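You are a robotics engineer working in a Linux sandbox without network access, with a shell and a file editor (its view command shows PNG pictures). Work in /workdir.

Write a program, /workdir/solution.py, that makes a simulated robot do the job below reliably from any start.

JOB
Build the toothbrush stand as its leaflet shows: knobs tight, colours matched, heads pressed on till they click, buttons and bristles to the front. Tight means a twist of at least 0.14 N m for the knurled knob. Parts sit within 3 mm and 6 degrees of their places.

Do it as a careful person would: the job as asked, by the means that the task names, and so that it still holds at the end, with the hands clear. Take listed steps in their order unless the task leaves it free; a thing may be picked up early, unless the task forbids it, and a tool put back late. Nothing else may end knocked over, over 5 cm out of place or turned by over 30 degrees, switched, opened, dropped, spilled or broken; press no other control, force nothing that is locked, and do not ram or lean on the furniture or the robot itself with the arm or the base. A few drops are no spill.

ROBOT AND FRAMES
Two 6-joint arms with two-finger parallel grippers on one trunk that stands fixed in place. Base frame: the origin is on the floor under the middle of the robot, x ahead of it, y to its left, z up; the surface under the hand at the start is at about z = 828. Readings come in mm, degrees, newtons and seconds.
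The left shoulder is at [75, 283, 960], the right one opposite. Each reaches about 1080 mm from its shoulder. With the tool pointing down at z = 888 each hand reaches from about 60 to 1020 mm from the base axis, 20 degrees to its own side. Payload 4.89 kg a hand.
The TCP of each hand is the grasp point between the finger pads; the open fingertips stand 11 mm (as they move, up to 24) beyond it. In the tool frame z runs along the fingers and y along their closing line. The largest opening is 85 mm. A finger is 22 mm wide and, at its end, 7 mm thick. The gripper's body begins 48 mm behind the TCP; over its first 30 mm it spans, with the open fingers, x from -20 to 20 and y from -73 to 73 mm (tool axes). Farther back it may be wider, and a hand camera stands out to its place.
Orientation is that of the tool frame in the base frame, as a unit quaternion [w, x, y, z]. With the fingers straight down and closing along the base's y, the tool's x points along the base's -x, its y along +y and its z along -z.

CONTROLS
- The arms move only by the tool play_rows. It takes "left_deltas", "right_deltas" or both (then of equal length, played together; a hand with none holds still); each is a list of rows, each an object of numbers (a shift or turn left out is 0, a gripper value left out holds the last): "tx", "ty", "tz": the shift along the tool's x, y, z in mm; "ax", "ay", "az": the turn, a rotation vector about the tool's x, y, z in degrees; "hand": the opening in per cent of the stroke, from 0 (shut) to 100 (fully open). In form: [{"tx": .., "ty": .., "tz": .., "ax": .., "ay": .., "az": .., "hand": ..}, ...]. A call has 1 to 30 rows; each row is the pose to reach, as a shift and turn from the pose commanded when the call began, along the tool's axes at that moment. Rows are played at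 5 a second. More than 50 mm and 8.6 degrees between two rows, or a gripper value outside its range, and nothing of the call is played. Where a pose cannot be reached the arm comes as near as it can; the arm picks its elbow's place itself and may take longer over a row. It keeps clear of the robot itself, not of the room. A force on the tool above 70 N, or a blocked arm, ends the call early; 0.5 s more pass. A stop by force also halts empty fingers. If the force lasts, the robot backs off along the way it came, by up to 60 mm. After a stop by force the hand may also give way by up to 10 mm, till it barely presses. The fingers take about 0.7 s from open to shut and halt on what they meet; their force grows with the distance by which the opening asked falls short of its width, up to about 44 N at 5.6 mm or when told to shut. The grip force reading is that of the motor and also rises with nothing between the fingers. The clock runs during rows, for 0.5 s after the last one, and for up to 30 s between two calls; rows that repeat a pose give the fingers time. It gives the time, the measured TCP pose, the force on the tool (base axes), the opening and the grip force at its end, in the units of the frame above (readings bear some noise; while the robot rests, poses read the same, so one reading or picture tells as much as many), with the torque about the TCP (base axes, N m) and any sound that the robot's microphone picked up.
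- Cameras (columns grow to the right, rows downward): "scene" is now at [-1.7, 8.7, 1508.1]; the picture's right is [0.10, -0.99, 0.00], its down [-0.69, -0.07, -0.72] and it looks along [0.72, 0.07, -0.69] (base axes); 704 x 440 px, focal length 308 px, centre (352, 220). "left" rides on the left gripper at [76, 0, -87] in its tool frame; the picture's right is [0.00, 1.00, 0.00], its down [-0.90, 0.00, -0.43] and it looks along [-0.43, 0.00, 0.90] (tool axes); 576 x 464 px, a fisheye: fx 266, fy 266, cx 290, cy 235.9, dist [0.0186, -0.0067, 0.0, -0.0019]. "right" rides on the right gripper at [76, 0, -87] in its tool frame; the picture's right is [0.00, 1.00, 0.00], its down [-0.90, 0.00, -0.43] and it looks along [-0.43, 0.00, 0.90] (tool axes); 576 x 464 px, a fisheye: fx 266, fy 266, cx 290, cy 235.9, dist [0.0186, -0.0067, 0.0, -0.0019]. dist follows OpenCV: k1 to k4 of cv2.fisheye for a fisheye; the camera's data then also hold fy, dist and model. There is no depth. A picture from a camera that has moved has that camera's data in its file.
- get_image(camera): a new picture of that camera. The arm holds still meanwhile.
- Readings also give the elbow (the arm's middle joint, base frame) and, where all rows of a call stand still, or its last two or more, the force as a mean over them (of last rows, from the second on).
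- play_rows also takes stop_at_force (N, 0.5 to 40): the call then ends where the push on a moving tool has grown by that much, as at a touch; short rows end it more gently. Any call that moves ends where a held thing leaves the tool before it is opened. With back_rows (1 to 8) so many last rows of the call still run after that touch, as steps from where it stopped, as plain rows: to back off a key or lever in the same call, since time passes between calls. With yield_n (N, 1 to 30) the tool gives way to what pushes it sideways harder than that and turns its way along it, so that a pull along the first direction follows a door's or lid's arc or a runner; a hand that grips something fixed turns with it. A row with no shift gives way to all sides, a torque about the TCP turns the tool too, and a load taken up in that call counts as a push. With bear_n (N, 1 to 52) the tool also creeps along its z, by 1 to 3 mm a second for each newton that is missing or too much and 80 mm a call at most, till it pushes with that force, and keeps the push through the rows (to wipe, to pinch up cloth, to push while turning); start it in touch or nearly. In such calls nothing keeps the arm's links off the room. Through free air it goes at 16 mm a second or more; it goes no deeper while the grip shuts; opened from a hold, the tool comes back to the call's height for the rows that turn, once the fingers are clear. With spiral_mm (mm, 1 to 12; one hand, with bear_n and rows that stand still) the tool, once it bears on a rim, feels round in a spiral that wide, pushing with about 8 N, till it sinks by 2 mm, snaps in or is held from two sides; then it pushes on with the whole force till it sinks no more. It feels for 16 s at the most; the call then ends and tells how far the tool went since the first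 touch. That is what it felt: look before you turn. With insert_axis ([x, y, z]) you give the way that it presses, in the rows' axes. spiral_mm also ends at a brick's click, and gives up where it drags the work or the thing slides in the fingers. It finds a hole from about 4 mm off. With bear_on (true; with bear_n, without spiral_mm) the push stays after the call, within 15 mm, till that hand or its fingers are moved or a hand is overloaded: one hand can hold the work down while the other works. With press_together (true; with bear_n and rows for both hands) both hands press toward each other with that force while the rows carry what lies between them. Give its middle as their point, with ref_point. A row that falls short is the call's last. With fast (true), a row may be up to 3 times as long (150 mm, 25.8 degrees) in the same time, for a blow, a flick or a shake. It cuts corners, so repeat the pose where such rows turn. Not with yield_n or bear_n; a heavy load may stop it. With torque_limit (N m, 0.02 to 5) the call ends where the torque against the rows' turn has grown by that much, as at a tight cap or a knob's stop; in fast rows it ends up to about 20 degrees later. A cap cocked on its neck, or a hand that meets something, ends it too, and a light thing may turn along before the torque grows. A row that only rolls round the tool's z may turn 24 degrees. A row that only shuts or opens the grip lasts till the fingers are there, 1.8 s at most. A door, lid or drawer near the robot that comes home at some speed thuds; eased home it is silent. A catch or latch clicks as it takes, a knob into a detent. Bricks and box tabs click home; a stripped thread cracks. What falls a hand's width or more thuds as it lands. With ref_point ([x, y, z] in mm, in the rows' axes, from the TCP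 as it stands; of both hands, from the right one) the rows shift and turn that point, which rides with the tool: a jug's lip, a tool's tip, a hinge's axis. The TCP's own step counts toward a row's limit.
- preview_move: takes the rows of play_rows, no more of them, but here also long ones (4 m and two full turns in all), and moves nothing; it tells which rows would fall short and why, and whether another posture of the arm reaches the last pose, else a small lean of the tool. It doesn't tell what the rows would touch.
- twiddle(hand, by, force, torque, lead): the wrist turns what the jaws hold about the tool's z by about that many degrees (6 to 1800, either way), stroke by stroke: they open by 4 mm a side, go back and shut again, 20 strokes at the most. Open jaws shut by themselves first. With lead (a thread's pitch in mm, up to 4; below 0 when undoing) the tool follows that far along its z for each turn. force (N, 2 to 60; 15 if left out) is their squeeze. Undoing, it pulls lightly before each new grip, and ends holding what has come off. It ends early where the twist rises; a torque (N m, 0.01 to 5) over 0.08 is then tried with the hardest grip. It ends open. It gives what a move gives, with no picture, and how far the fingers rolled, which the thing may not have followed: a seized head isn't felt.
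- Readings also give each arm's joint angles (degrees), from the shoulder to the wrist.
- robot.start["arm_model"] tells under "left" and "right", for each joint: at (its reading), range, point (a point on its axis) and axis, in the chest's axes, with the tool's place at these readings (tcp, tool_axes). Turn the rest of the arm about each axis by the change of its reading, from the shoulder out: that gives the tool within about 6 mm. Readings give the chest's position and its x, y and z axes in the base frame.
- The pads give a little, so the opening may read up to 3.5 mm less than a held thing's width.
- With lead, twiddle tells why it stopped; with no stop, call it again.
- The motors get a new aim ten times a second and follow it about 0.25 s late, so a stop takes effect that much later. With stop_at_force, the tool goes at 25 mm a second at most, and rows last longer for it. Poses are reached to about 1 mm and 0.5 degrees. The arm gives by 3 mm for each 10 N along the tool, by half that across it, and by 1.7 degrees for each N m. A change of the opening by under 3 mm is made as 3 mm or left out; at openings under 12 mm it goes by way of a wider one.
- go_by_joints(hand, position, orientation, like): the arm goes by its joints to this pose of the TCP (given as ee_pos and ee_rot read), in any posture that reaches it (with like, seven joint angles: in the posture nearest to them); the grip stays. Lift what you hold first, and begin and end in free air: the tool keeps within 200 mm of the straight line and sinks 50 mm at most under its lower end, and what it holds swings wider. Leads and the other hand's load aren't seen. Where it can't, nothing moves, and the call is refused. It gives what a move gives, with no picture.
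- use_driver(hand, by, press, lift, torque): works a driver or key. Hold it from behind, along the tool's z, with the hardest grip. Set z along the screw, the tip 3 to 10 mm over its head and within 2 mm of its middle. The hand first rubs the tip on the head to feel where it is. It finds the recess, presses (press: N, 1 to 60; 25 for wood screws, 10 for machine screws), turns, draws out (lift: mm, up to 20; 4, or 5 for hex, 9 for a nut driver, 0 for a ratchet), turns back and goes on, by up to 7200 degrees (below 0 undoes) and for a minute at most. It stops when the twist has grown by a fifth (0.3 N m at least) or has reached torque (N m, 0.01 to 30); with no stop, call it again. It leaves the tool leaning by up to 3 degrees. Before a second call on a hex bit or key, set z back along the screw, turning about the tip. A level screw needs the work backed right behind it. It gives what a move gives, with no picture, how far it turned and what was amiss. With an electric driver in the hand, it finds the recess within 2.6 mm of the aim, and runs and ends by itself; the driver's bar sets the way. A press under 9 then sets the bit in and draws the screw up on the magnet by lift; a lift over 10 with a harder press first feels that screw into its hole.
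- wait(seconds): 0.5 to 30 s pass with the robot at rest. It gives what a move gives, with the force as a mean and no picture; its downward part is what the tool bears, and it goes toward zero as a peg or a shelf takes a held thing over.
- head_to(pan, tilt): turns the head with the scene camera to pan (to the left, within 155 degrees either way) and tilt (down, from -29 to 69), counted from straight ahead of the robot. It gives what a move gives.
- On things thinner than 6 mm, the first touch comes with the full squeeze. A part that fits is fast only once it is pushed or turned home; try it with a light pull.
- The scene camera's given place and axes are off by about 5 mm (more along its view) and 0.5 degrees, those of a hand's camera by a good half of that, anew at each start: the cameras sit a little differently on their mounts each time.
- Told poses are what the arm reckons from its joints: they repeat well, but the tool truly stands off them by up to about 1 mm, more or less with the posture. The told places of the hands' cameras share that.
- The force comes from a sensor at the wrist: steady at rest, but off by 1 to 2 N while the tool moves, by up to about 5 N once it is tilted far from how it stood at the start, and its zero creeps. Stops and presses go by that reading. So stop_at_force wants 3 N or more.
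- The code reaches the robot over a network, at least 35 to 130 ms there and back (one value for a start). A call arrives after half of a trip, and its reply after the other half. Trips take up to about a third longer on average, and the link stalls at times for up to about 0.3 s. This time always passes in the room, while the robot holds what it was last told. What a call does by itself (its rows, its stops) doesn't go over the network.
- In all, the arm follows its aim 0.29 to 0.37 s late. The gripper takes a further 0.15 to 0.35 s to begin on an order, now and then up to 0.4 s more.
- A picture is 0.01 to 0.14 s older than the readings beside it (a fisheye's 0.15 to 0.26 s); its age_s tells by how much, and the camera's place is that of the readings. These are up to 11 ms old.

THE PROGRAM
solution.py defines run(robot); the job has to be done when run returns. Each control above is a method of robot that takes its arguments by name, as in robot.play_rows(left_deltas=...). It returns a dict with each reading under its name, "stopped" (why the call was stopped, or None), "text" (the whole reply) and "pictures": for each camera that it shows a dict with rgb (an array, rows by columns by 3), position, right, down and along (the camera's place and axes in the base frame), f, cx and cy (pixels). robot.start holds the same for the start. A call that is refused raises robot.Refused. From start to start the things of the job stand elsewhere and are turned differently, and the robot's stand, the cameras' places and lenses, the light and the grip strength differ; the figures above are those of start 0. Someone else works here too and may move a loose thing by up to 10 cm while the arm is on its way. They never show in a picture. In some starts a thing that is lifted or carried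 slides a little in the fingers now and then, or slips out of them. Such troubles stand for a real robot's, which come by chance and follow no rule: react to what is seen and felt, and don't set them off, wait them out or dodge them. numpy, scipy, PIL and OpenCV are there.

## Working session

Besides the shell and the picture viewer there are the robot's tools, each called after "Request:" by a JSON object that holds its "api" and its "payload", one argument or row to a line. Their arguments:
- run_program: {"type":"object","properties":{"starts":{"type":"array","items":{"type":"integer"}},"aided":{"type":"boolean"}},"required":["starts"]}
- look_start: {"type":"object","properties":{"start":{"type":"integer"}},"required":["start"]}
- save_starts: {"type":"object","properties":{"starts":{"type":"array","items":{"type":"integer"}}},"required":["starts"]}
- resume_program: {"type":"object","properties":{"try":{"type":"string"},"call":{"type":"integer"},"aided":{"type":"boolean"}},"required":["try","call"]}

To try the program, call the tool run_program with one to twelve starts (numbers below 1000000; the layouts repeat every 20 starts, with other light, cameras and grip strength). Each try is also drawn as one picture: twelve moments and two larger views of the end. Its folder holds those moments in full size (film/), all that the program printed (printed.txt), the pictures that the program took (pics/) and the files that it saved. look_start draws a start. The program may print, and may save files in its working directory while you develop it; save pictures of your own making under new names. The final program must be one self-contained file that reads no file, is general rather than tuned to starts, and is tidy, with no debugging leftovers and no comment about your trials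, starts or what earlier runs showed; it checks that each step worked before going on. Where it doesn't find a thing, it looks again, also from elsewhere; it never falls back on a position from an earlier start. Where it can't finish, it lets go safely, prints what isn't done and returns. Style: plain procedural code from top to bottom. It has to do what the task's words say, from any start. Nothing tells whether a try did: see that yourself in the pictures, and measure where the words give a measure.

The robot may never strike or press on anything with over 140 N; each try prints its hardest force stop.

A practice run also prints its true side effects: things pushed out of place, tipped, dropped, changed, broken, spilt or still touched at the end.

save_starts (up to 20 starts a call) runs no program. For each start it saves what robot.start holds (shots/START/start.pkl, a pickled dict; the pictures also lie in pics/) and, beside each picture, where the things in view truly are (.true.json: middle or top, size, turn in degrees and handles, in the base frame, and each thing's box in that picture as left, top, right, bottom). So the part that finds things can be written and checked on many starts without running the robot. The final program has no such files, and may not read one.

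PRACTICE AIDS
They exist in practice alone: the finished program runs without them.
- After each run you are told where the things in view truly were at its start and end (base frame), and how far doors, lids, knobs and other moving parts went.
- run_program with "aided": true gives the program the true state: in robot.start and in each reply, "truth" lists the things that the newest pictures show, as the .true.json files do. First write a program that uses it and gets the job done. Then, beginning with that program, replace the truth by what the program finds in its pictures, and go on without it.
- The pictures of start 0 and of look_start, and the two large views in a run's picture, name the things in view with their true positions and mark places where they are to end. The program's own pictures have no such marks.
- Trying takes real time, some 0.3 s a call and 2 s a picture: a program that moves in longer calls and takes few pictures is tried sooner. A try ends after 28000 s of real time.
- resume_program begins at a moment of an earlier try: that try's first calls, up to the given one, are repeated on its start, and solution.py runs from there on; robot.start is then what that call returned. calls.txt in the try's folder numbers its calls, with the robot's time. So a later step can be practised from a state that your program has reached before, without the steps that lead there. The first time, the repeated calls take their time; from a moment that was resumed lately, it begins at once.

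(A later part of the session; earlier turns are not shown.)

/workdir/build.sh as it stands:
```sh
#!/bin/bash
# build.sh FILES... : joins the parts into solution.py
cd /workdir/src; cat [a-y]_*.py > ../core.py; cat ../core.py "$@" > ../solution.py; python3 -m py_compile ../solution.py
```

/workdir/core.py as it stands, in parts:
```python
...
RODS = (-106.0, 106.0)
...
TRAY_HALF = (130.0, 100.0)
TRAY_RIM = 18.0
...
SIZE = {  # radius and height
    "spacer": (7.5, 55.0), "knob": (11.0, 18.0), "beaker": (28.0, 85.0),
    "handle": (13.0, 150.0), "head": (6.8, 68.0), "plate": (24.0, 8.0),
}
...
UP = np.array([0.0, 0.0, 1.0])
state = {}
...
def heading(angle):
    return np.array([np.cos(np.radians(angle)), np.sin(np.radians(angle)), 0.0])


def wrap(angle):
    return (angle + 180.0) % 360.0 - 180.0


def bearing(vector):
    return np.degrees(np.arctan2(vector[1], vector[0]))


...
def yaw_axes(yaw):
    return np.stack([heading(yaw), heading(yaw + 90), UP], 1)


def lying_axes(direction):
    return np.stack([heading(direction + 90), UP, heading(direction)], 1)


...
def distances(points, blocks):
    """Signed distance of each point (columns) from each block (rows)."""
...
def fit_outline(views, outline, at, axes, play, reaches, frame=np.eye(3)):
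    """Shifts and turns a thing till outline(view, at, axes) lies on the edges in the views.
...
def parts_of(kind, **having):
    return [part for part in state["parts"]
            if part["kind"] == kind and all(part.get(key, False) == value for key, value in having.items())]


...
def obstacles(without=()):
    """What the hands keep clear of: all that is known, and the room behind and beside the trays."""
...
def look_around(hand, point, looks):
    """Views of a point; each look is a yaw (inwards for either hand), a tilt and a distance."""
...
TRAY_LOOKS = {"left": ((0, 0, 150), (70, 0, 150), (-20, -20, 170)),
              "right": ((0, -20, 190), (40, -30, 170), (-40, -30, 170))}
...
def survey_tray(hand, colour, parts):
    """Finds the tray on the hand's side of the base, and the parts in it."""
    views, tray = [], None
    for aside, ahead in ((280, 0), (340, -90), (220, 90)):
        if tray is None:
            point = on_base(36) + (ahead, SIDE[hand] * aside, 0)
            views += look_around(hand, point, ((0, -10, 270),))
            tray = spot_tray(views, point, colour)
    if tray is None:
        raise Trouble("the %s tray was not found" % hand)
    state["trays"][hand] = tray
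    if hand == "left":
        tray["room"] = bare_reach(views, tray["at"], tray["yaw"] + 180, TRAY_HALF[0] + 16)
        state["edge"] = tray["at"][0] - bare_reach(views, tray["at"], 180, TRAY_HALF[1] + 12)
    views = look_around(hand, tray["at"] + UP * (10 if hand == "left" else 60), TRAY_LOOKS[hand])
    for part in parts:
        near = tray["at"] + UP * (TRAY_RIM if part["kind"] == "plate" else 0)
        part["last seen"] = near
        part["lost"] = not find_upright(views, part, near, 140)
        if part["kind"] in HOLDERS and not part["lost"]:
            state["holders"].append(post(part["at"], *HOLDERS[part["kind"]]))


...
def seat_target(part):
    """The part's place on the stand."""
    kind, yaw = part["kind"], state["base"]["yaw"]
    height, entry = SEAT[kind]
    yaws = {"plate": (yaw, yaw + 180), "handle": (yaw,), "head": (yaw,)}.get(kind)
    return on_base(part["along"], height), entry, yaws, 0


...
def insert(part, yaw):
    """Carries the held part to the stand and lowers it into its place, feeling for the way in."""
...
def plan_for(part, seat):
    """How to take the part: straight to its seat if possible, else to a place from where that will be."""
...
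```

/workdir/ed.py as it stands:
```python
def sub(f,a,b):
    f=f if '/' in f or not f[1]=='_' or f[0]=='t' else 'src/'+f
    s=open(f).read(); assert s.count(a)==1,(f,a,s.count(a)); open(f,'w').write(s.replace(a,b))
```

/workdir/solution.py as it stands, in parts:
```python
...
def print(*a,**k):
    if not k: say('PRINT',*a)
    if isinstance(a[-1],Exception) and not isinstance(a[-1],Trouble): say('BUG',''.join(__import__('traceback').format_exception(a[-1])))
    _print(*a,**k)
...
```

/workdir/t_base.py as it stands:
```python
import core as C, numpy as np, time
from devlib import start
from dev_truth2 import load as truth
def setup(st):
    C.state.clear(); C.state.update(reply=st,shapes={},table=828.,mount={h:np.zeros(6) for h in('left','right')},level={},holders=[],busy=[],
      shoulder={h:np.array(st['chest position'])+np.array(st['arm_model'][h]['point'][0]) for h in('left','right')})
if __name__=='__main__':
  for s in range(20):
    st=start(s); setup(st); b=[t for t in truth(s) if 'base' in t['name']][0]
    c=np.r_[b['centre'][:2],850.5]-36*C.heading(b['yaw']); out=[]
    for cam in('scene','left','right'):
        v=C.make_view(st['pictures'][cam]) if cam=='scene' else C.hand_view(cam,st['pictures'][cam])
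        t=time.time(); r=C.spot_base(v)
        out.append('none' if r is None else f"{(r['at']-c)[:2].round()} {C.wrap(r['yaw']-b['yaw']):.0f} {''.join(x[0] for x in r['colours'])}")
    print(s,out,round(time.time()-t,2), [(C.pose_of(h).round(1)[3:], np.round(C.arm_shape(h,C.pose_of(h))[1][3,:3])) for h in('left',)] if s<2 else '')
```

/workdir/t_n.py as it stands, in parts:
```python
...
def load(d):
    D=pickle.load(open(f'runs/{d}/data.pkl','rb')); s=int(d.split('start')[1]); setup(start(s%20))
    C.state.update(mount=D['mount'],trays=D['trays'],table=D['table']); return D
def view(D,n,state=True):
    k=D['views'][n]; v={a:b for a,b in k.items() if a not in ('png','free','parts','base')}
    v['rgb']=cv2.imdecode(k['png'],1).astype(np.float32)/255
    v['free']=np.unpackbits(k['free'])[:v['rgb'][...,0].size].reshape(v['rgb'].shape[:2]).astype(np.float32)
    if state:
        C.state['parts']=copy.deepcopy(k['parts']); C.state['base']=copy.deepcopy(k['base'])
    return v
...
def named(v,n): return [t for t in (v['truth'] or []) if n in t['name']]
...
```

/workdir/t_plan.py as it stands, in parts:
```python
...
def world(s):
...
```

```bash
cd /workdir; cat src/d_see.py; cat t_plan.py; cat t_n.py
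```

```text
# ---------------------------------------------------------------- pictures

def make_view(picture):
    axes = np.stack([picture["right"], picture["down"], picture["along"]], 1)
    rgb = picture["rgb"].astype(np.float32) / 255
    view = {"rgb": rgb, "told": (np.array(picture["position"], float), axes),
            "focal": np.array([picture["f"], picture.get("fy", picture["f"])]),
            "centre": np.array([picture["cx"], picture["cy"]]),
            "dist": picture["dist"] if picture.get("model") == "fisheye" else None,
            "free": np.ones(rgb.shape[:2], np.float32)}
    return mounted(view, np.zeros(6))


def mounted(view, error):
    """The view with its camera shifted and turned on its mount by the given error."""
    place, axes = view["told"]
    return dict(view, place=place + axes @ error[:3],
                axes=axes @ Rotation.from_rotvec(error[3:], degrees=True).as_matrix())


def project(view, points):
    local = (np.asarray(points) - view["place"]) @ view["axes"]
    if view["dist"] is None:
        scale = 1 / np.maximum(local[..., 2], 1e-3)
    else:
        radius = np.hypot(local[..., 0], local[..., 1]) + 1e-9
        angle = np.minimum(np.arctan2(radius, local[..., 2]), 1.6)
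        scale = angle * np.polyval(np.r_[view["dist"][::-1], 1], angle ** 2) / radius
    return view["centre"] + view["focal"] * local[..., :2] * scale[..., None]


def sample(view, points, layer="rgb"):
    """What the picture, or its layer of a named colour, shows at a grid (rows by columns by 3) of points."""
    if layer not in view:
        view[layer] = shade(view["rgb"], layer).astype(np.float32)
    pixels = project(view, points).astype(np.float32)
    mode = cv2.INTER_CUBIC if layer == "rgb" else cv2.INTER_LINEAR
    return cv2.remap(view[layer], pixels[..., 0], pixels[..., 1], mode)


def cover(view, centres, radii):
    """Marks the pixels that the given balls hide."""
    ranges = np.linalg.norm(centres - view["place"], axis=1)
    for pixel, radius, distance in zip(project(view, centres), radii, ranges):
        if distance > 1.5 * radius:
            size = view["focal"][0] * np.arcsin(radius / distance)
            cv2.circle(view["free"], (int(pixel[0]), int(pixel[1])), int(size + 1), 0.0, -1)


def hand_view(hand, picture):
    view = mounted(make_view(picture), state["mount"][hand])
    view["tool"] = place, axes = measured(hand)
    rows, columns = np.indices(view["free"].shape)
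    view["free"][np.hypot(columns - view["centre"][0], rows - view["centre"][1]) > 1.06 * view["focal"][0]] = 0
    balls = gripper_shape(opening_of(hand))
    balls = balls[balls[:, 0] < 40]
    cover(view, place + balls[:, :3] @ axes.T, balls[:, 3])
    return view


def look(camera):
    picture = state["robot"].get_image(camera=camera)["pictures"][camera]
    return make_view(picture) if camera == "scene" else hand_view(camera, picture)


def level_grid(centre, half_x, half_y, cell):
    """Points of a level plane; rows run along x and columns along y."""
    x, y = np.meshgrid(np.arange(-half_x, half_x + cell / 2, cell),
                       np.arange(-half_y, half_y + cell / 2, cell), indexing="ij")
    return np.stack([x, y, 0 * x], -1) + centre


def shade(rgb, name):
    """From 0 to 1: how well the pixels fit a named colour."""
    hue, saturation, value = np.moveaxis(cv2.cvtColor(np.clip(rgb, 1e-3, 1).astype(np.float32), cv2.COLOR_RGB2HSV), -1, 0)
    if name == "black":
        return np.clip((0.24 - value) / 0.08, 0, 1)
    if name == "grey":
        return np.clip((0.32 - saturation) / 0.1, 0, 1) * np.clip((value - 0.15) / 0.06, 0, 1)
    if name == "white":
        return np.clip((0.30 - saturation) / 0.1, 0, 1) * np.clip((value - 0.40) / 0.15, 0, 1)
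    middle, tolerance, least, drift = HUES[name]
    glare = np.clip((value - 0.9) / 0.08, 0, 1)
    middle, tolerance = middle + glare * drift / 2, tolerance + glare * abs(drift) / 2
    least = least - glare * (0.03 + 0.26 * least)  # glare also bleaches colours
    if name == "orange":  # wood in the shade comes close to it
        least = least + 0.3 * np.maximum(0.7 - value, 0)
    return (np.clip((tolerance - np.abs(wrap(hue - middle))) / 4 + 0.5, 0, 1)
            * np.clip((saturation - least) / 0.1 + 0.5, 0, 1) * np.clip((value - 0.06) / 0.05, 0, 1))


def smooth(layer, sigma):
    return cv2.GaussianBlur(layer.astype(np.float32), (0, 0), sigma)


def match(grid, probes, yaws):
    """Finds a pattern on a level grid. A probe is (layer, along, across); returns place, yaw, mean."""
    cell = grid[1, 0, 0] - grid[0, 0, 0]
    pad = int(max(np.hypot(along, across) for _, along, across in probes) / cell) + 2
    padded = {id(layer): np.pad(layer, pad) for layer, _, _ in probes}
    rows, columns = grid.shape[:2]
    best = (None, 0.0, -np.inf)
    for yaw in yaws:
        total = np.zeros((rows, columns), np.float32)
        for layer, along, across in probes:
            i, j = np.round((along * heading(yaw) + across * heading(yaw + 90))[:2] / cell).astype(int) + pad
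            total += padded[id(layer)][i:i + rows, j:j + columns]
        if total.max() / len(probes) > best[2]:
            best = (grid.reshape(-1, 3)[total.argmax()].copy(), float(yaw), total.max() / len(probes))
    return best


# ---------------------------------------------------------------- fitting outlines
# An outline is a list of strands: (points, tangents, outward, colour inside, colour outside or None).
# Inside, "dark" stands for anything darker than what lies outside, and None for anything unlike it.

EDGE_BLEED = 0.5  # by how much a coloured shape may look swollen or shrunk


def circle(centre, radius, count, axes=np.eye(3)):
    """Points, tangents and outward directions of a circle about the third of the axes."""
    angles = np.arange(count) * 2 * np.pi / count
    outward = np.outer(np.cos(angles), axes[:, 0]) + np.outer(np.sin(angles), axes[:, 1])
    return centre + radius * outward, np.cross(axes[:, 2], outward), outward


def find_edges(view, strand, reach):
    """Looks across a strand for its edge in the picture.

    Returns the directions searched, how far off the edge lies, where it was found and where
    the strand is in sight at all.
    """
    points, tangents, outward, inside, outside = strand
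    normals = unit(np.cross(tangents, points - view["place"]))
    normals *= np.sign((normals * outward).sum(1, keepdims=True) + 1e-9)
    step = np.linalg.norm(points - view["place"], axis=1).mean() / view["focal"][0] / 4
    half = int(reach / step) + 1
    steps = np.arange(-half - 14, half + 15) * step
    grid = points[:, None] + normals[:, None] * steps[None, :, None]
    rgb = cv2.blur(sample(view, grid), (3, 1))
    tried, rows = np.arange(14, 2 * half + 15), np.arange(len(points))[:, None]
    step_over = rgb[:, tried + 5] - rgb[:, tried - 5]
    if inside in ("dark", None):
        contrast = step_over.mean(2) if inside else np.linalg.norm(step_over, axis=2)
        merit = np.ones_like(contrast)
    else:
        within = cv2.blur(shade(rgb, inside).astype(np.float32), (9, 1))
        beyond = 1 - within if outside is None else cv2.blur(shade(rgb, outside).astype(np.float32), (9, 1))
        contrast = np.linalg.norm(step_over, axis=2)
        merit = within[:, tried - 7] * beyond[:, tried + 7]
    best = ((merit * np.minimum(contrast, 0.3)) * (1 - 0.3 * np.abs(steps[tried]) / reach)).argmax(1)[:, None]
    near = best + 14 + np.arange(-9, 10)
    light = np.maximum(rgb, 0) ** 1.6  # the lens blurs light, not pixel values
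    change = light[rows, best + 24] - light[rows, best + 4]
    slope = ((light[rows, near + 1] - light[rows, near - 1]) * change).sum(2)
    weight = np.maximum(slope - 0.4 * slope.max(1, keepdims=True), 0) + 1e-9
    in_sight = sample(view, points[None], "free")[0] > 0.5
    found = in_sight & (merit[rows, best][:, 0] > 0.3) & (contrast[rows, best][:, 0] > 0.04)
    return normals, (weight * steps[near]).sum(1) / weight.sum(1), found, in_sight


def fit_outline(views, outline, at, axes, play, reaches, frame=np.eye(3)):
    """Shifts and turns a thing till outline(view, at, axes) lies on the edges in the views.

    play tells how far it may well shift along, and turn about, the axes of the frame.
    Returns its place, its axes, the share of the outline in sight that fits, and how many points do.
    """
    firmness = 1 / np.maximum(np.r_[play[:3], np.radians(play[3:]), EDGE_BLEED], 1e-4) ** 2
    total = np.zeros(7)
    for reach in reaches:
        rows, misses, pixel, sighted = [], [], [], 0
        for view in views:
            for strand in outline(view, at, axes):
                if len(strand[0]):
                    normals, offsets, found, in_sight = find_edges(view, strand, reach)
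                    bleeds = np.full(len(found), strand[3] not in ("dark", None))
                    rows.append(np.c_[normals @ frame, np.cross(strand[0] - at, normals) @ frame, bleeds][found])
                    misses.append(offsets[found])
                    pixel.append(np.linalg.norm(strand[0][found] - view["place"], axis=1) / view["focal"][0])
                    sighted += in_sight.sum()
        if sum(map(len, misses)) < 6:
            return at, axes, 0.0, 0
        rows, misses, pixel = np.concatenate(rows), np.concatenate(misses), np.concatenate(pixel)
        move = np.zeros(7)
        for scale in (1.0, 0.5, 0.3, 0.2, 0.2):
            weight = 1 / (1 + ((misses - rows @ move) / np.maximum(scale * reach, 0.4 * pixel)) ** 2) / pixel ** 2
            move = np.linalg.solve(rows.T @ (weight[:, None] * rows) + np.diag(firmness),
                                   rows.T @ (weight * misses) - firmness * total)
        total[:6] += move[:6]
        at, axes = at + frame @ move[:3], Rotation.from_rotvec(frame @ move[3:6]).as_matrix() @ axes
    fitting = int((np.abs(misses - rows @ move) < 0.25 + 0.7 * pixel).sum())
    return at, axes, fitting / sighted, fitting


def plate_outline(view, at, axes):
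    """The plate's edges: of each wall the upper or the lower one, whichever borders on the background."""
    sides = [((along, side * 24.0, 0), (1, 0, 0), (0, side, 0)) for along in range(-112, 113, 7) for side in (-1, 1)]
    sides += [((side * 120.0, across, 0), (0, 1, 0), (side, 0, 0)) for across in range(-18, 19, 3) for side in (-1, 1)]
    for along in DISCS:
        rim, tangents, outward = circle(np.array([along, 0, 0]), PLATE_HOLE, 24)
        sides += list(zip(rim, tangents, -outward))
    points, tangents, outward = np.moveaxis(np.array(sides, float), 1, 0) @ axes.T
    hidden = ((view["place"] - at - points) * outward).sum(1) < 0
    return [(at + points[which] + height * axes[:, 2], tangents[which], outward[which], colour, None)
            for which, height, colour in ((hidden, SIZE["plate"][1], "bamboo"), (~hidden, 0, "warm"))]


def disc_outline(centre, colour):
    """On the grey base, any warm shade will do for orange."""
    return circle(centre, DISC_RADIUS, 48) + (colour.replace("orange", "warm"), "grey")


def stand_outline(view, at, axes):
    """The discs on the base, or the plate once it hides them."""
    if parts_of("plate", placed=True):
        return plate_outline(view, at + SIZE["spacer"][1] * axes[:, 2], axes)
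    return [disc_outline(at + along * axes[:, 0], colour) for along, colour in zip(DISCS, state["base"]["colours"])]


def limbs(view, at, axes, profile, lowest):
    """The two edges along which a turned shape bends out of sight."""
    profile, axis, sight = np.array(profile, float), axes[:, 2], view["place"] - at
    heights = np.linspace(lowest + 2, profile[-1, 0] - 2, 20)
    radii = np.interp(heights, *profile.T)
    slopes = np.interp(heights + 0.5, *profile.T) - np.interp(heights - 0.5, *profile.T)
    aside = sight - (sight @ axis) * axis
    cosine = (radii - slopes * (heights - sight @ axis)) / (np.linalg.norm(aside) + 1e-6)
    shown = np.tile(np.abs(cosine) < 1, 2)
    heights, radii, slopes, cosine = (np.tile(row, 2)[shown, None] for row in (heights, radii, slopes, cosine))
    sides = np.repeat([-1, 1], 20)[shown, None]
    outward = cosine * unit(aside) + sides * np.sqrt(1 - cosine ** 2) * np.cross(axis, unit(aside))
    return at + heights * axis + radii * outward, axis + slopes * outward, outward


def arc(view, at, axes, height, radius, near, way=0):
    """The near or the far part of a circle round a turned shape; outward is along its axis if way is given."""
    points, tangents, outward = circle(at + height * axes[:, 2], radius, 36, axes)
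    keep = (((view["place"] - points) * outward).sum(1) > 0) == near
    return points[keep], tangents[keep], (0 * outward + way * axes[:, 2] if way else outward)[keep]


def outline_of(part):
    """The function that gives a part's outline as seen in a view."""
    kind, colour = part["kind"], part.get("colour", "teal")
    radius, height = SIZE[kind]

    def outline(view, at, axes):
        seen = view, at, axes
        if kind == "spacer":
            top = at + height * axes[:, 2]
            return [circle(top, 7.8, 32, axes) + (None, None), circle(top, 4.0, 16, axes) + ("dark", None)]
        if kind == "knob" and part.get("lost"):  # its top is a mirror, and may look like anything
            return [circle(at + height * axes[:, 2], 9.0, 36, axes) + (None, None)]
        if kind == "knob":
            return [arc(*seen, height, 9.0, False) + ("grey", None)]
        whole = kind != "handle" or part.get("held") or not upright(part)
        strands = [limbs(*seen, PROFILE[kind], 10 * (kind == "handle") if whole else 66) + (colour, None)]
        if kind == "beaker":  # from close by, its glossy sides only mirror what is around
            strands = [] if part.get("held") else strands
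            strands += [arc(*seen, height, 25.3, True) + ("dark", None), arc(*seen, height, radius, False) + (colour, None),
                        arc(*seen, 0, radius, True, -1) + (None, None)]
        if kind == "head":
            strands.append(arc(*seen, 1.8, 5.8, True, -1) + (colour, None))
        if kind == "handle":
            strands.append(arc(*seen, 129.2, 9.6, True, 1) + (colour, "grey"))
            strands.append(arc(*seen, 130.6, 9.2, False) + ("grey", None))
            if whole:  # both edges of the light ring above its foot
                strands.append(arc(*seen, 10.4, radius, True, -1) + ("dark", None))
                strands.append(arc(*seen, 5.5, 13.6, True, 1) + ("dark", None))
        return strands

    return plate_outline if kind == "plate" else outline


def brush_outline(view, at, axes):
    """The round brush at the top of a head, which points to the head's front."""
    seen = view, at + axes @ BRUSH_AT, axes[:, [0, 2, 1]] * (1, 1, -1)
    radius, length = BRUSH_SIZE
    return [limbs(*seen, ((0, radius), (length, radius)), 0) + (None, None),
            arc(*seen, length, radius, (view["place"] - at) @ axes[:, 1] > 0, 1) + (None, None)]


def label_outline(view, at, axes):
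    """A handle's button, and the long edges of the light label round it."""
    strands = [circle(at + axes @ BUTTON_AT, BUTTON_RADIUS, 14, axes[:, [2, 0, 1]]) + ("dark", None)]
    heights = np.arange(72, 101, 2)
    for side in (-1, 1):
        way = axes @ heading(side * LABEL_HALF_ANGLE - 90)
        if unit((view["place"] - at) * (1, 1, 0)) @ way > 0.5:
            along, outward = (np.tile(row, (len(heights), 1)) for row in (axes[:, 2], side * np.cross(way, axes[:, 2])))
            strands.append((at + 13.3 * way + heights[:, None] * along, along, outward, "dark", None))
    return strands


# ---------------------------------------------------------------- finding the base

def spot_base(view):
    """Looks for four coloured discs in a row on grey; returns the base or None."""
    grid = level_grid((720, 20, state["table"] + BASE_THICK), 330, 480, 3.0)
    rgb, free = sample(view, grid), sample(view, grid, "free")
    colours = {name: smooth(shade(rgb, name) * free, 2) for name in COLOURS}
    coloured, grey = np.max(list(colours.values()), 0), smooth(shade(rgb, "grey") * free, 1)
    known = state.get("base", {}).get("colours")
    probes = [(colours[known[number]] if known else coloured, along + dx, dy)
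              for number, along in enumerate(DISCS) for dx, dy in ((-8, 0), (8, 0), (0, -8), (0, 8))]
    probes += [(grey, along, across) for along in (-100, -45, 0, 45, 100, 140, 180) for across in (-30, 30)]
    at, yaw, score = match(grid, probes, range(0, 360, 2))
    base = {"at": at, "yaw": wrap(yaw)}
    spots = [np.round((at + along * heading(yaw) - grid[0, 0])[:2] / 3).astype(int) for along in DISCS]
    spots = np.clip(spots, 0, np.array(grey.shape) - 1)
    base["colours"] = known or [max(COLOURS, key=lambda name: colours[name][i, j]) for i, j in spots]
    return base if score > 0.6 and len(set(base["colours"])) == 4 else None


def fit_mount(hand, views):
    """Finds how the camera sits on its mount, and where the base is, from views of the discs."""
    base, error = dict(state["base"]), state["mount"][hand]
    for reaches in ((8, 4, 2), (3, 1.5)):
        seen = []
        for view in views:
            view = mounted(view, error)
            for along, colour in zip(DISCS, base["colours"]):
                centre, _, _, count = fit_outline(
                    [view], lambda view, at, axes: [disc_outline(at, colour)],
                    base["at"] + along * heading(base["yaw"]), np.eye(3), (20, 20, 10, 0, 0, 0), reaches)
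                if count > 32:
                    seen.append((view, along, project(view, centre)))
        if len(seen) < 2.5 * len(views):
            return False

        def misses(q):
            pixels = [project(mounted(view, q[4:]), q[:3] + along * heading(q[3])) - pixel
                      for view, along, pixel in seen]
            return np.r_[np.ravel(pixels), q[4:7] * 0.1, q[7:] * 1.0]

        fit = least_squares(misses, np.r_[base["at"], base["yaw"], error], loss="soft_l1", f_scale=0.3)
        base["at"], base["yaw"], error = fit.x[:3], fit.x[3], fit.x[4:]
    if np.percentile(np.abs(fit.fun), 90) > 0.7:
        return False
    state["mount"][hand] = error
    state.update(base=base, table=base["at"][2] - BASE_THICK)
    return True
import core as C, numpy as np, time, sys
from t_base import setup
from devlib import start
from dev_truth2 import load as truth
from t_fit import tpart
def world(s):
    st=start(s); setup(st); T=truth(s); get=lambda n:[t for t in T if n in t['name']]
    b=get('base')[0]; C.state.update(working='left',base=dict(at=np.r_[b['centre'][:2],850.5]-36*C.heading(b['yaw']),yaw=b['yaw'],colours=list(C.COLOURS)))
    P=[p for p in map(tpart,T) if p]
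    for p in P:
        p['last seen']=p['at']
        if p['kind'] in C.HOLDERS: C.state['holders'].append(C.post(p['at'],*C.HOLDERS[p['kind']]))
        p['axes']=C.yaw_axes(p.pop('yaw')); p['lost']=False
        if p['kind'] not in('handle','head'): del p['colour']
    pl=get('plate')[0]
    C.state.update(parts=P,trays=dict(left=dict(at=np.r_[pl['centre'][:2],828]-65*C.heading(pl['yaw']+90),yaw=pl['yaw'],room=160),right=dict(at=np.r_[np.mean([t['centre'] for t in get('brush h')],0)[:2],828],yaw=get('handle')[0]['yaw'])))
    C.state['edge']=(C.state['trays']['left']['at'][0]+C.state['trays']['right']['at'][0])/2-[132,141,150][s%3]
def fake(part,along):
    part['along']=along; out=[]
    for i in range(3):
        t=time.time(); d=C.choose_grip(part,[C.seat_target(part)]); plan=d or C.choose_grip(part,C.standing_targets(part)); t=time.time()-t
        if plan is None: out.append('FAIL'); break
        h,pose,tg,yaw=plan; C.state['working']=h; g=C.grip_at(part,pose[:3],C.tool_axes(pose)); q=C.pose_for(g,tg[0],yaw)
        out.append(f"{h[0]}{pose[3]:.0f}>{yaw:.0f}"+(f"/{pose[4]:.0f}" if abs(pose[4])>1 else '')+('' if d else '*')+(f'({t:.1f}s)' if t>.8 else ''))
        part['at']=tg[0].copy(); part['axes']=C.tool_axes(q)@g[1]
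        if d: break
    part['placed']=part['done']=True; part['at']=C.seat_target(part)[0]-C.UP*{'head':13,'knob':5.5}.get(part['kind'],0)
    print(part['kind'][:2]+':'+','.join(out),end=' ')
if __name__=='__main__':
  C.install=fake; C.survey=lambda:None
  for s in (map(int,sys.argv[1:]) if sys.argv[1:] else range(20)):
    world(s); print(s,end=' '); C.build(); print()
import core as C, numpy as np, pickle, cv2, sys, copy
from t_base import setup
from devlib import start
def load(d):
    D=pickle.load(open(f'runs/{d}/data.pkl','rb')); s=int(d.split('start')[1]); setup(start(s%20))
    C.state.update(mount=D['mount'],trays=D['trays'],table=D['table']); return D
def view(D,n,state=True):
    k=D['views'][n]; v={a:b for a,b in k.items() if a not in ('png','free','parts','base')}
    v['rgb']=cv2.imdecode(k['png'],1).astype(np.float32)/255
    v['free']=np.unpackbits(k['free'])[:v['rgb'][...,0].size].reshape(v['rgb'].shape[:2]).astype(np.float32)
    if state:
        C.state['parts']=copy.deepcopy(k['parts']); C.state['base']=copy.deepcopy(k['base'])
    return v
def cur(D,n): return C.state['parts'][D['views'][n]['part']]
def show(rgb,g=0.7): return (255*np.clip(rgb,0,1)**g).astype(np.uint8)[:,:,::-1].copy()
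def tile(ims,cols,out='v/a.png'):
    ims=list(ims)
    while len(ims)%cols: ims.append(ims[0]*0)
    cv2.imwrite(out,np.vstack([np.hstack(ims[i:i+cols]) for i in range(0,len(ims),cols)]))
def label(im,t): cv2.putText(im,str(t),(5,15),0,.5,(0,255,255),1); return im
def sheet(D,ns,cols=3,scale=1):
    tile([label(cv2.resize(show(view(D,n,False)['rgb']),None,fx=scale,fy=scale,interpolation=cv2.INTER_AREA),f"{n} {D['views'][n]['tag']}") for n in ns],cols)
def draw(v,outline,at,axes,reach=2,k=3,w=190,h=240):
    im=cv2.resize(show(v['rgb']),None,fx=k,fy=k,interpolation=cv2.INTER_CUBIC); P=[]
    for s in outline(v,at,axes):
        if not len(s[0]): continue
        n,o,f,sight=C.find_edges(v,s,reach)
        for p,q,ok in zip(C.project(v,s[0]),C.project(v,s[0]+n*o[:,None]),f):
            cv2.circle(im,tuple(((p+.5)*k).astype(int)),1,(0,0,255),-1); P.append((p+.5)*k)
            if ok: cv2.circle(im,tuple(((q+.5)*k).astype(int)),1,(0,255,255),-1)
    c=np.clip((np.min(P,0)+np.max(P,0))/2,(w,h),np.array(im.shape[1::-1])-(w,h)).astype(int); return im[c[1]-h:c[1]+h,c[0]-w:c[0]+w].copy()
def tr(v,part):
    c=[t for t in (v['truth'] or []) if part['kind'] in t['name'] and part.get('colour','') in t['name'] and 'tray' not in t['name']]
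    if not c: return None
    mid=part['at']+part['axes'][:,2]*C.SIZE[part['kind']][1]/2
    return min(c,key=lambda t:np.linalg.norm(t['centre']-mid))
def named(v,n): return [t for t in (v['truth'] or []) if n in t['name']]
if __name__=='__main__':
    D=load(sys.argv[1]); sheet(D,[int(a) for a in sys.argv[2:]])
```

```bash
cd /workdir; cat > t_tr2.py <<'EOF'
from t_n import *
import glob,os
def tray_outline(view, at, axes):
    sides = [((along, side * 100.0, 0), (1, 0, 0), (0, side, 0)) for along in range(-112, 113, 8) for side in (-1, 1)]
    sides += [((side * 130.0, across, 0), (0, 1, 0), (side, 0, 0)) for across in range(-80, 81, 8) for side in (-1, 1)]
    points, tangents, outward = np.moveaxis(np.array(sides, float), 1, 0) @ axes.T
    hidden = ((view["place"] - at - points) * outward).sum(1) < 0
    return [(at + points[which] + height * axes[:, 2], tangents[which], outward[which], "black", None)
            for which, height in ((hidden, C.TRAY_RIM), (~hidden, 0))]
for d in sorted(glob.glob('runs/04[346]_start*')):
    d=os.path.basename(d)
    try: D=load(d)
    except Exception as e: print(d,e); continue
    ns=[n for n,v in enumerate(D['views']) if 'survey_tray' in v['tag'] and v.get('hand','left')=='left']
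    if d.endswith(sys.argv[1] if sys.argv[1:] else 'x'): print([(n,v['tag']) for n,v in enumerate(D['views'][:30])])
    vs=[view(D,n) for n in range(30)]
    T=None
    for v in vs:
        for t in named(v,'tray'):
            if t['centre'][1]>0: T=t
    tr=D['trays']['left']
    near=[v for v in vs[:26] if np.linalg.norm((v['place']-tr['at'])[:2])<170]
    at,ax,sh,cnt=C.fit_outline(near,tray_outline,tr['at'],C.yaw_axes(tr['yaw']),(6,6,0,0,0,3),(8,4,2))
    f=lambda at,yaw:(np.round((at-T['centre'])[:2],1),round(float(C.wrap(2*(yaw-T['yaw']))/2),1))
    print(d,len(near),f(tr['at'],tr['yaw']),f(at,C.bearing(ax[:,0])),round(sh,2),cnt)
EOF
./build.sh dev.txt >/dev/null; python t_tr2.py 267 2>&1 | head -50
```

```text
043_start232 5 (array([-1. , -0.4]), 0.0) (array([ 0.3, -1.6]), 0.1) 0.41 198
043_start233 5 (array([-0.1, -1.5]), 0.0) (array([-0.3, -0.4]), 0.3) 0.54 241
043_start234 5 (array([ 1.4, -2.1]), 0.0) (array([0.1, 0.1]), 0.1) 0.57 262
043_start235 4 (array([0.3, 0.1]), 0.0) (array([-0.4, -0.7]), -0.4) 0.49 192
043_start236 5 (array([-0.1, -1.5]), 0.0) (array([-0.7,  0.1]), 0.2) 0.49 237
043_start237 5 (array([-1.4, -1.1]), -1.0) (array([-0.9,  0.1]), -0.1) 0.5 238
043_start238 5 (array([-1.8, -2.9]), -1.0) (array([-0.6, -0.6]), 0.4) 0.58 279
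043_start239 4 (array([ 1.3, -0.7]), 0.0) (array([ 0. , -1.4]), 0.1) 0.58 230
043_start240 5 (array([-1.8, -0.8]), 0.0) (array([-1.8, -0.8]), 0.4) 0.43 201
043_start241 5 (array([-1.1,  0.1]), 1.0) (array([-0.3, -0. ]), 0.6) 0.46 216
043_start242 4 (array([-1.1, -0.3]), 0.0) (array([-0.6, -0.1]), 0.2) 0.49 194
043_start243 5 (array([ 1.3, -1.1]), 0.0) (array([-0.4, -1.1]), 0.0) 0.49 227
044_start244 6 (array([ 1.9, -3.4]), 0.0) (array([-0.7, -1. ]), 0.4) 0.53 317
044_start245 5 (array([0.2, 0.6]), 1.0) (array([-1.5,  0. ]), -0.4) 0.56 270
044_start246 6 (array([-2.7, -0.6]), 0.0) (array([-0.7, -0.2]), 0.2) 0.53 286
044_start247 5 (array([ 0.2, -2.5]), 1.0) (array([-1. , -0.6]), 0.7) 0.4 188
044_start248 4 (array([-2. ,  2.9]), 1.0) (array([-2.1,  1.1]), 0.0) 0.49 195
044_start249 4 (array([-2.8, -1.2]), 0.0) (array([-1.2,  0.2]), -0.2) 0.39 143
044_start250 4 (array([-1.3, -1.7]), 0.0) (array([-1.6, -1.4]), -0.0) 0.38 150
044_start251 5 (array([ 2.4, -2.2]), -2.0) (array([-0.6,  0.7]), -0.5) 0.42 201
044_start252 6 (array([-2.1, -3. ]), -2.0) (array([-0.9, -2. ]), -0.1) 0.42 241
044_start253 5 (array([-3.4, -1.7]), 0.0) (array([-0.7, -0.6]), 0.0) 0.51 237
044_start254 5 (array([ 0.7, -2.5]), 0.0) (array([-0.6, -0.4]), 0.2) 0.52 240
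044_start255 4 (array([-0.2,  0.5]), 0.0) (array([-1.5, -0.4]), -0.6) 0.47 186
046_start256 5 (array([-0.9, -1.7]), 0.0) (array([-0.6,  0.2]), 0.3) 0.49 234
046_start257 5 (array([-0.9, -2.2]), -1.0) (array([-0.2, -1.2]), -0.3) 0.48 234
046_start258 5 (array([1.2, 0. ]), 1.0) (array([-0.3, -0.6]), 0.3) 0.55 267
046_start259 4 (array([-1.5,  0.3]), 0.0) (array([-0.2, -0.2]), 0.3) 0.37 145
046_start260 5 (array([-2.2, -1. ]), 0.0) (array([-1.8, -1.5]), 0.2) 0.47 215
046_start261 5 (array([-0.1,  0.3]), 0.0) (array([0.8, 0.5]), -0.5) 0.51 243
046_start262 4 (array([0.4, 0.3]), 0.0) (array([-1.9,  0.4]), 0.3) 0.52 204
046_start263 5 (array([ 1.6, -0.8]), 0.0) (array([-0.6,  0.1]), 0.2) 0.55 256
046_start264 5 (array([-1.8, -0.5]), -2.0) (array([-1.2,  0. ]), 0.4) 0.42 200
046_start265 5 (array([0.6, 0.7]), 1.0) (array([-1. ,  0.2]), -0.4) 0.46 224
046_start266 5 (array([-2.7, -0.6]), 0.0) (array([-0.9, -0. ]), 0.1) 0.49 233
[(0, 'look_around/calibrate'), (1, 'look_around/calibrate'), (2, 'look_around/calibrate'), (3, 'look_around/calibrate'), (4, 'look_around/calibrate'), (5, 'look_around/calibrate'), (6, 'look_around/calibrate'), (7, 'look_around/calibrate'), (8, 'look_around/survey_tray'), (9, 'look_around/survey_tray'), (10, 'look_around/survey_tray'), (11, 'look_around/survey_tray'), (12, 'look_around/calibrate'), (13, 'look_around/calibrate'), (14, 'look_around/calibrate'), (15, 'look_around/calibrate'), (16, 'look_around/calibrate'), (17, 'look_around/calibrate'), (18, 'look_around/calibrate'), (19, 'look_around/calibrate'), (20, 'look_around/survey_tray'), (21, 'look_around/survey_tray'), (22, 'look_around/survey_tray'), (23, 'look_around/survey_tray'), (24, 'look_again/take'), (25, 'hover/insert'), (26, 'advance/install'), (27, 'look_again/take'), (28, 'look_around/look_for_beaker'),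 (29, 'look_around/look_for_beaker')]
046_start267 5 (array([-2.6, -3.5]), -1.0) (array([-0.6, -1.2]), 0.5) 0.41 194
```

```bash
cd /workdir; cat > /tmp/e.py <<'EOF'
import sys; sys.path.insert(0,'/workdir')
from ed import sub
sub('d_see.py','''def plate_outline(view, at, axes):
    """The plate's edges: of each wall the upper or the lower one, whichever borders on the background."""
''','''def wall_edges(view, at, axes, sides, height, top_colour, side_colour):
    """Of each upright wall the upper or the lower edge, whichever borders on the background."""
    points, tangents, outward = np.moveaxis(np.array(sides, float), 1, 0) @ axes.T
    hidden = ((view["place"] - at - points) * outward).sum(1) < 0
    return [(at + points[which] + level * axes[:, 2], tangents[which], outward[which], colour, None)
            for which, level, colour in ((hidden, height, top_colour), (~hidden, 0, side_colour))]


def dark_tray_outline(view, at, axes):
    sides = [((along, side * TRAY_HALF[1], 0), (1, 0, 0), (0, side, 0)) for along in range(-112, 113, 8) for side in (-1, 1)]
    sides += [((side * TRAY_HALF[0], across, 0), (0, 1, 0), (side, 0, 0)) for across in range(-80, 81, 8) for side in (-1, 1)]
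    return wall_edges(view, at, axes, sides, TRAY_RIM, "black", "black")


def plate_outline(view, at, axes):
''')
sub('d_see.py','''    points, tangents, outward = np.moveaxis(np.array(sides, float), 1, 0) @ axes.T
    hidden = ((view["place"] - at - points) * outward).sum(1) < 0
    return [(at + points[which] + height * axes[:, 2], tangents[which], outward[which], colour, None)
            for which, height, colour in ((hidden, SIZE["plate"][1], "bamboo"), (~hidden, 0, "warm"))]
''','''    return wall_edges(view, at, axes, sides, SIZE["plate"][1], "bamboo", "warm")
''')
sub('g_survey.py','''    views = look_around(hand, tray["at"] + UP * (10 if hand == "left" else 60), TRAY_LOOKS[hand])
''','''    views = look_around(hand, tray["at"] + UP * (10 if hand == "left" else 60), TRAY_LOOKS[hand])
    if hand == "left":  # the hand may have to reach in close beside this tray's rim
        at, axes, _, _ = fit_outline(views, dark_tray_outline, tray["at"], yaw_axes(tray["yaw"]), (6, 6, 0, 0, 0, 3), (8, 4, 2))
        tray.update(at=at, yaw=bearing(axes[:, 0]))
''')
EOF
python /tmp/e.py; ./build.sh dev.txt >/dev/null
cat > t_tr2.py <<'EOF'
from t_n import *
import glob,os
E=[]
for d in sorted(glob.glob('runs/04[0346]_start*')):
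    d=os.path.basename(d)
    try: D=load(d)
    except Exception as e: print(d,e); continue
    ns=[n for n,v in enumerate(D['views']) if 'survey_tray' in v['tag']]
    vs=[view(D,n) for n in range(30)]
    T=None
    for v in vs:
        for t in named(v,'tray'):
            if t['centre'][1]>0: T=t
    tr=D['trays']['left']
    f=lambda at,yaw:np.r_[(at-T['centre'])[:2],float(C.wrap(2*(yaw-T['yaw']))/2)]
    r=[f(tr['at'],tr['yaw'])]
    for k in (3,4):
        at,ax,sh,cnt=C.fit_outline([vs[n] for n in ns[-k:]],C.dark_tray_outline,tr['at'],C.yaw_axes(tr['yaw']),(6,6,0,0,0,3),(8,4,2))
        r.append(f(at,C.bearing(ax[:,0])))
    E.append(r)
E=np.array(E); np.set_printoptions(precision=1,suppress=True)
print(E.mean(0),E.std(0),np.abs(E).max(0),sep='\n')
EOF
python t_tr2.py
cat > t_corner.py <<'EOF'
import core as C, numpy as np, sys, time
from t_plan import world
from multiprocessing import Pool
def job(a):
    s,kind,lying,seed=a
    rng=np.random.default_rng(seed); world(s)
    order=['spacer','plate','knob']
    al={'spacer':list(C.RODS),'plate':[0.],'knob':list(C.RODS)}
    for k in order[:order.index(kind)]:
        for p in C.parts_of(k):
            p['along']=al[k].pop(); p['at']=C.seat_target(p)[0]; p['axes']=C.yaw_axes(C.state['base']['yaw']); p['placed']=p['done']=True
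    p=C.parts_of(kind)[0]; p['along']=C.RODS[seed%2]; r,L=C.SIZE[kind]; r=8 if kind=='spacer' else r
    tr=C.state['trays']['left']; ax=C.yaw_axes(tr['yaw']); b=C.obstacles([p]); st=b[b[:,2]+b[:,14]>834]
    while True:
        loc=np.array([rng.uniform(-126,126),rng.uniform(-96,96),4.]); m=tr['at']+ax@loc; d=rng.uniform(0,360)
        pts=m+C.UP*r+np.outer(np.linspace(-L/2+3,L/2-3,9)*lying,C.heading(d))
        if C.distances(pts,st).min()>r-0.2*lying: break
    if lying: p.update(at=m+C.UP*r-C.heading(d)*L/2,axes=C.lying_axes(d),fallen=True)
    else: p.update(at=m,axes=np.eye(3))
    t=time.time()
    try: plan=C.plan_for(p,C.seat_target(p)); res='cramped' if p['cramped'] else 'ok'
    except C.Trouble: res='NONE'
    return res,loc[:2].round().tolist(),round(C.wrap(d-tr['yaw'])%180),s,round(time.time()-t,1)
if __name__=='__main__':
    import collections
    N=int(sys.argv[1])
    for kind,lying in (('knob',0),('knob',1),('spacer',0),('spacer',1)):
        with Pool(4) as P: R=P.map(job,[(i%20,kind,lying,i) for i in range(N)])
        print(kind,lying,collections.Counter(r[0] for r in R),'max t',max(r[4] for r in R))
        print('   ',[r[1:4] for r in R if r[0]=='NONE'][:25])
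EOF
nproc; time python t_corner.py 200
```

```text
[[-0.7 -1.  -0.2]
 [-0.7 -0.4  0.1]
 [-0.8 -0.5  0.1]]
[[1.6 1.5 0.8]
 [0.6 0.7 0.3]
 [0.6 0.7 0.3]]
[[3.6 4.1 2. ]
 [2.1 2.  0.6]
 [2.1 1.9 0.7]]
2
knob 0 Counter({'ok': 167, 'cramped': 23, 'NONE': 10}) max t 5.6
    [([92.0, 68.0], 22, 13), ([49.0, 27.0], 132, 3), ([89.0, 74.0], 1, 8), ([96.0, 77.0], 100, 14), ([-48.0, 73.0], 3, 18), ([110.0, 8.0], 130, 13), ([78.0, 15.0], 36, 19), ([-3.0, -69.0], 76, 9), ([92.0, 70.0], 7, 14), ([107.0, -75.0], 97, 16)]
knob 1 Counter({'ok': 122, 'NONE': 54, 'cramped': 24}) max t 10.6
    [([32.0, 76.0], 12, 7), ([93.0, -41.0], 127, 9), ([48.0, 66.0], 63, 10), ([-108.0, -71.0], 75, 11), ([92.0, 68.0], 22, 13), ([49.0, 61.0], 38, 15), ([71.0, 20.0], 163, 1), ([-113.0, 1.0], 97, 9), ([-45.0, 36.0], 84, 12), ([96.0, 77.0], 100, 14), ([51.0, 31.0], 124, 17), ([-111.0, 37.0], 66, 0), ([-110.0, 11.0], 55, 10), ([-2.0, 79.0], 19, 11), ([-70.0, 4.0], 121, 14), ([-48.0, 73.0], 3, 18), ([-46.0, 69.0], 122, 4), ([107.0, 37.0], 116, 6), ([99.0, 4.0], 156, 14), ([-6.0, -24.0], 123, 19), ([-6.0, 73.0], 13, 5), ([48.0, 31.0], 129, 8), ([10.0, 79.0], 175, 15), ([112.0, 67.0], 121, 18), ([-54.0, 10.0], 74, 19)]
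spacer 0 Counter({'ok': 186, 'cramped': 11, 'NONE': 3}) max t 5.0
    [([0.0, 8.0], 135, 19), ([75.0, -48.0], 87, 3), ([55.0, 24.0], 7, 3)]
spacer 1 Counter({'ok': 116, 'NONE': 49, 'cramped': 35}) max t 9.0
    [([-51.0, 12.0], 59, 16), ([-18.0, 21.0], 4, 17), ([-78.0, -20.0], 168, 18), ([-23.0, 22.0], 163, 19), ([71.0, 20.0], 163, 1), ([11.0, 19.0], 11, 5), ([-113.0, 1.0], 97, 9), ([-57.0, 23.0], 11, 0), ([92.0, 3.0], 163, 1), ([83.0, 25.0], 1, 2), ([26.0, -52.0], 114, 11), ([91.0, -17.0], 14, 12), ([25.0, 25.0], 156, 13), ([-70.0, 4.0], 121, 14), ([18.0, 30.0], 173, 1), ([83.0, -81.0], 179, 3), ([34.0, -57.0], 110, 11), ([46.0, -9.0], 97, 12), ([83.0, 23.0], 25, 14), ([-112.0, -0.0], 75, 19), ([24.0, 16.0], 175, 0), ([99.0, -48.0], 61, 9), ([86.0, -77.0], 157, 16), ([-117.0, 7.0], 91, 18), ([-10.0, 25.0], 173, 3)]
real	6m39.046s
user	12m53.889s
sys	0m12.185s
```

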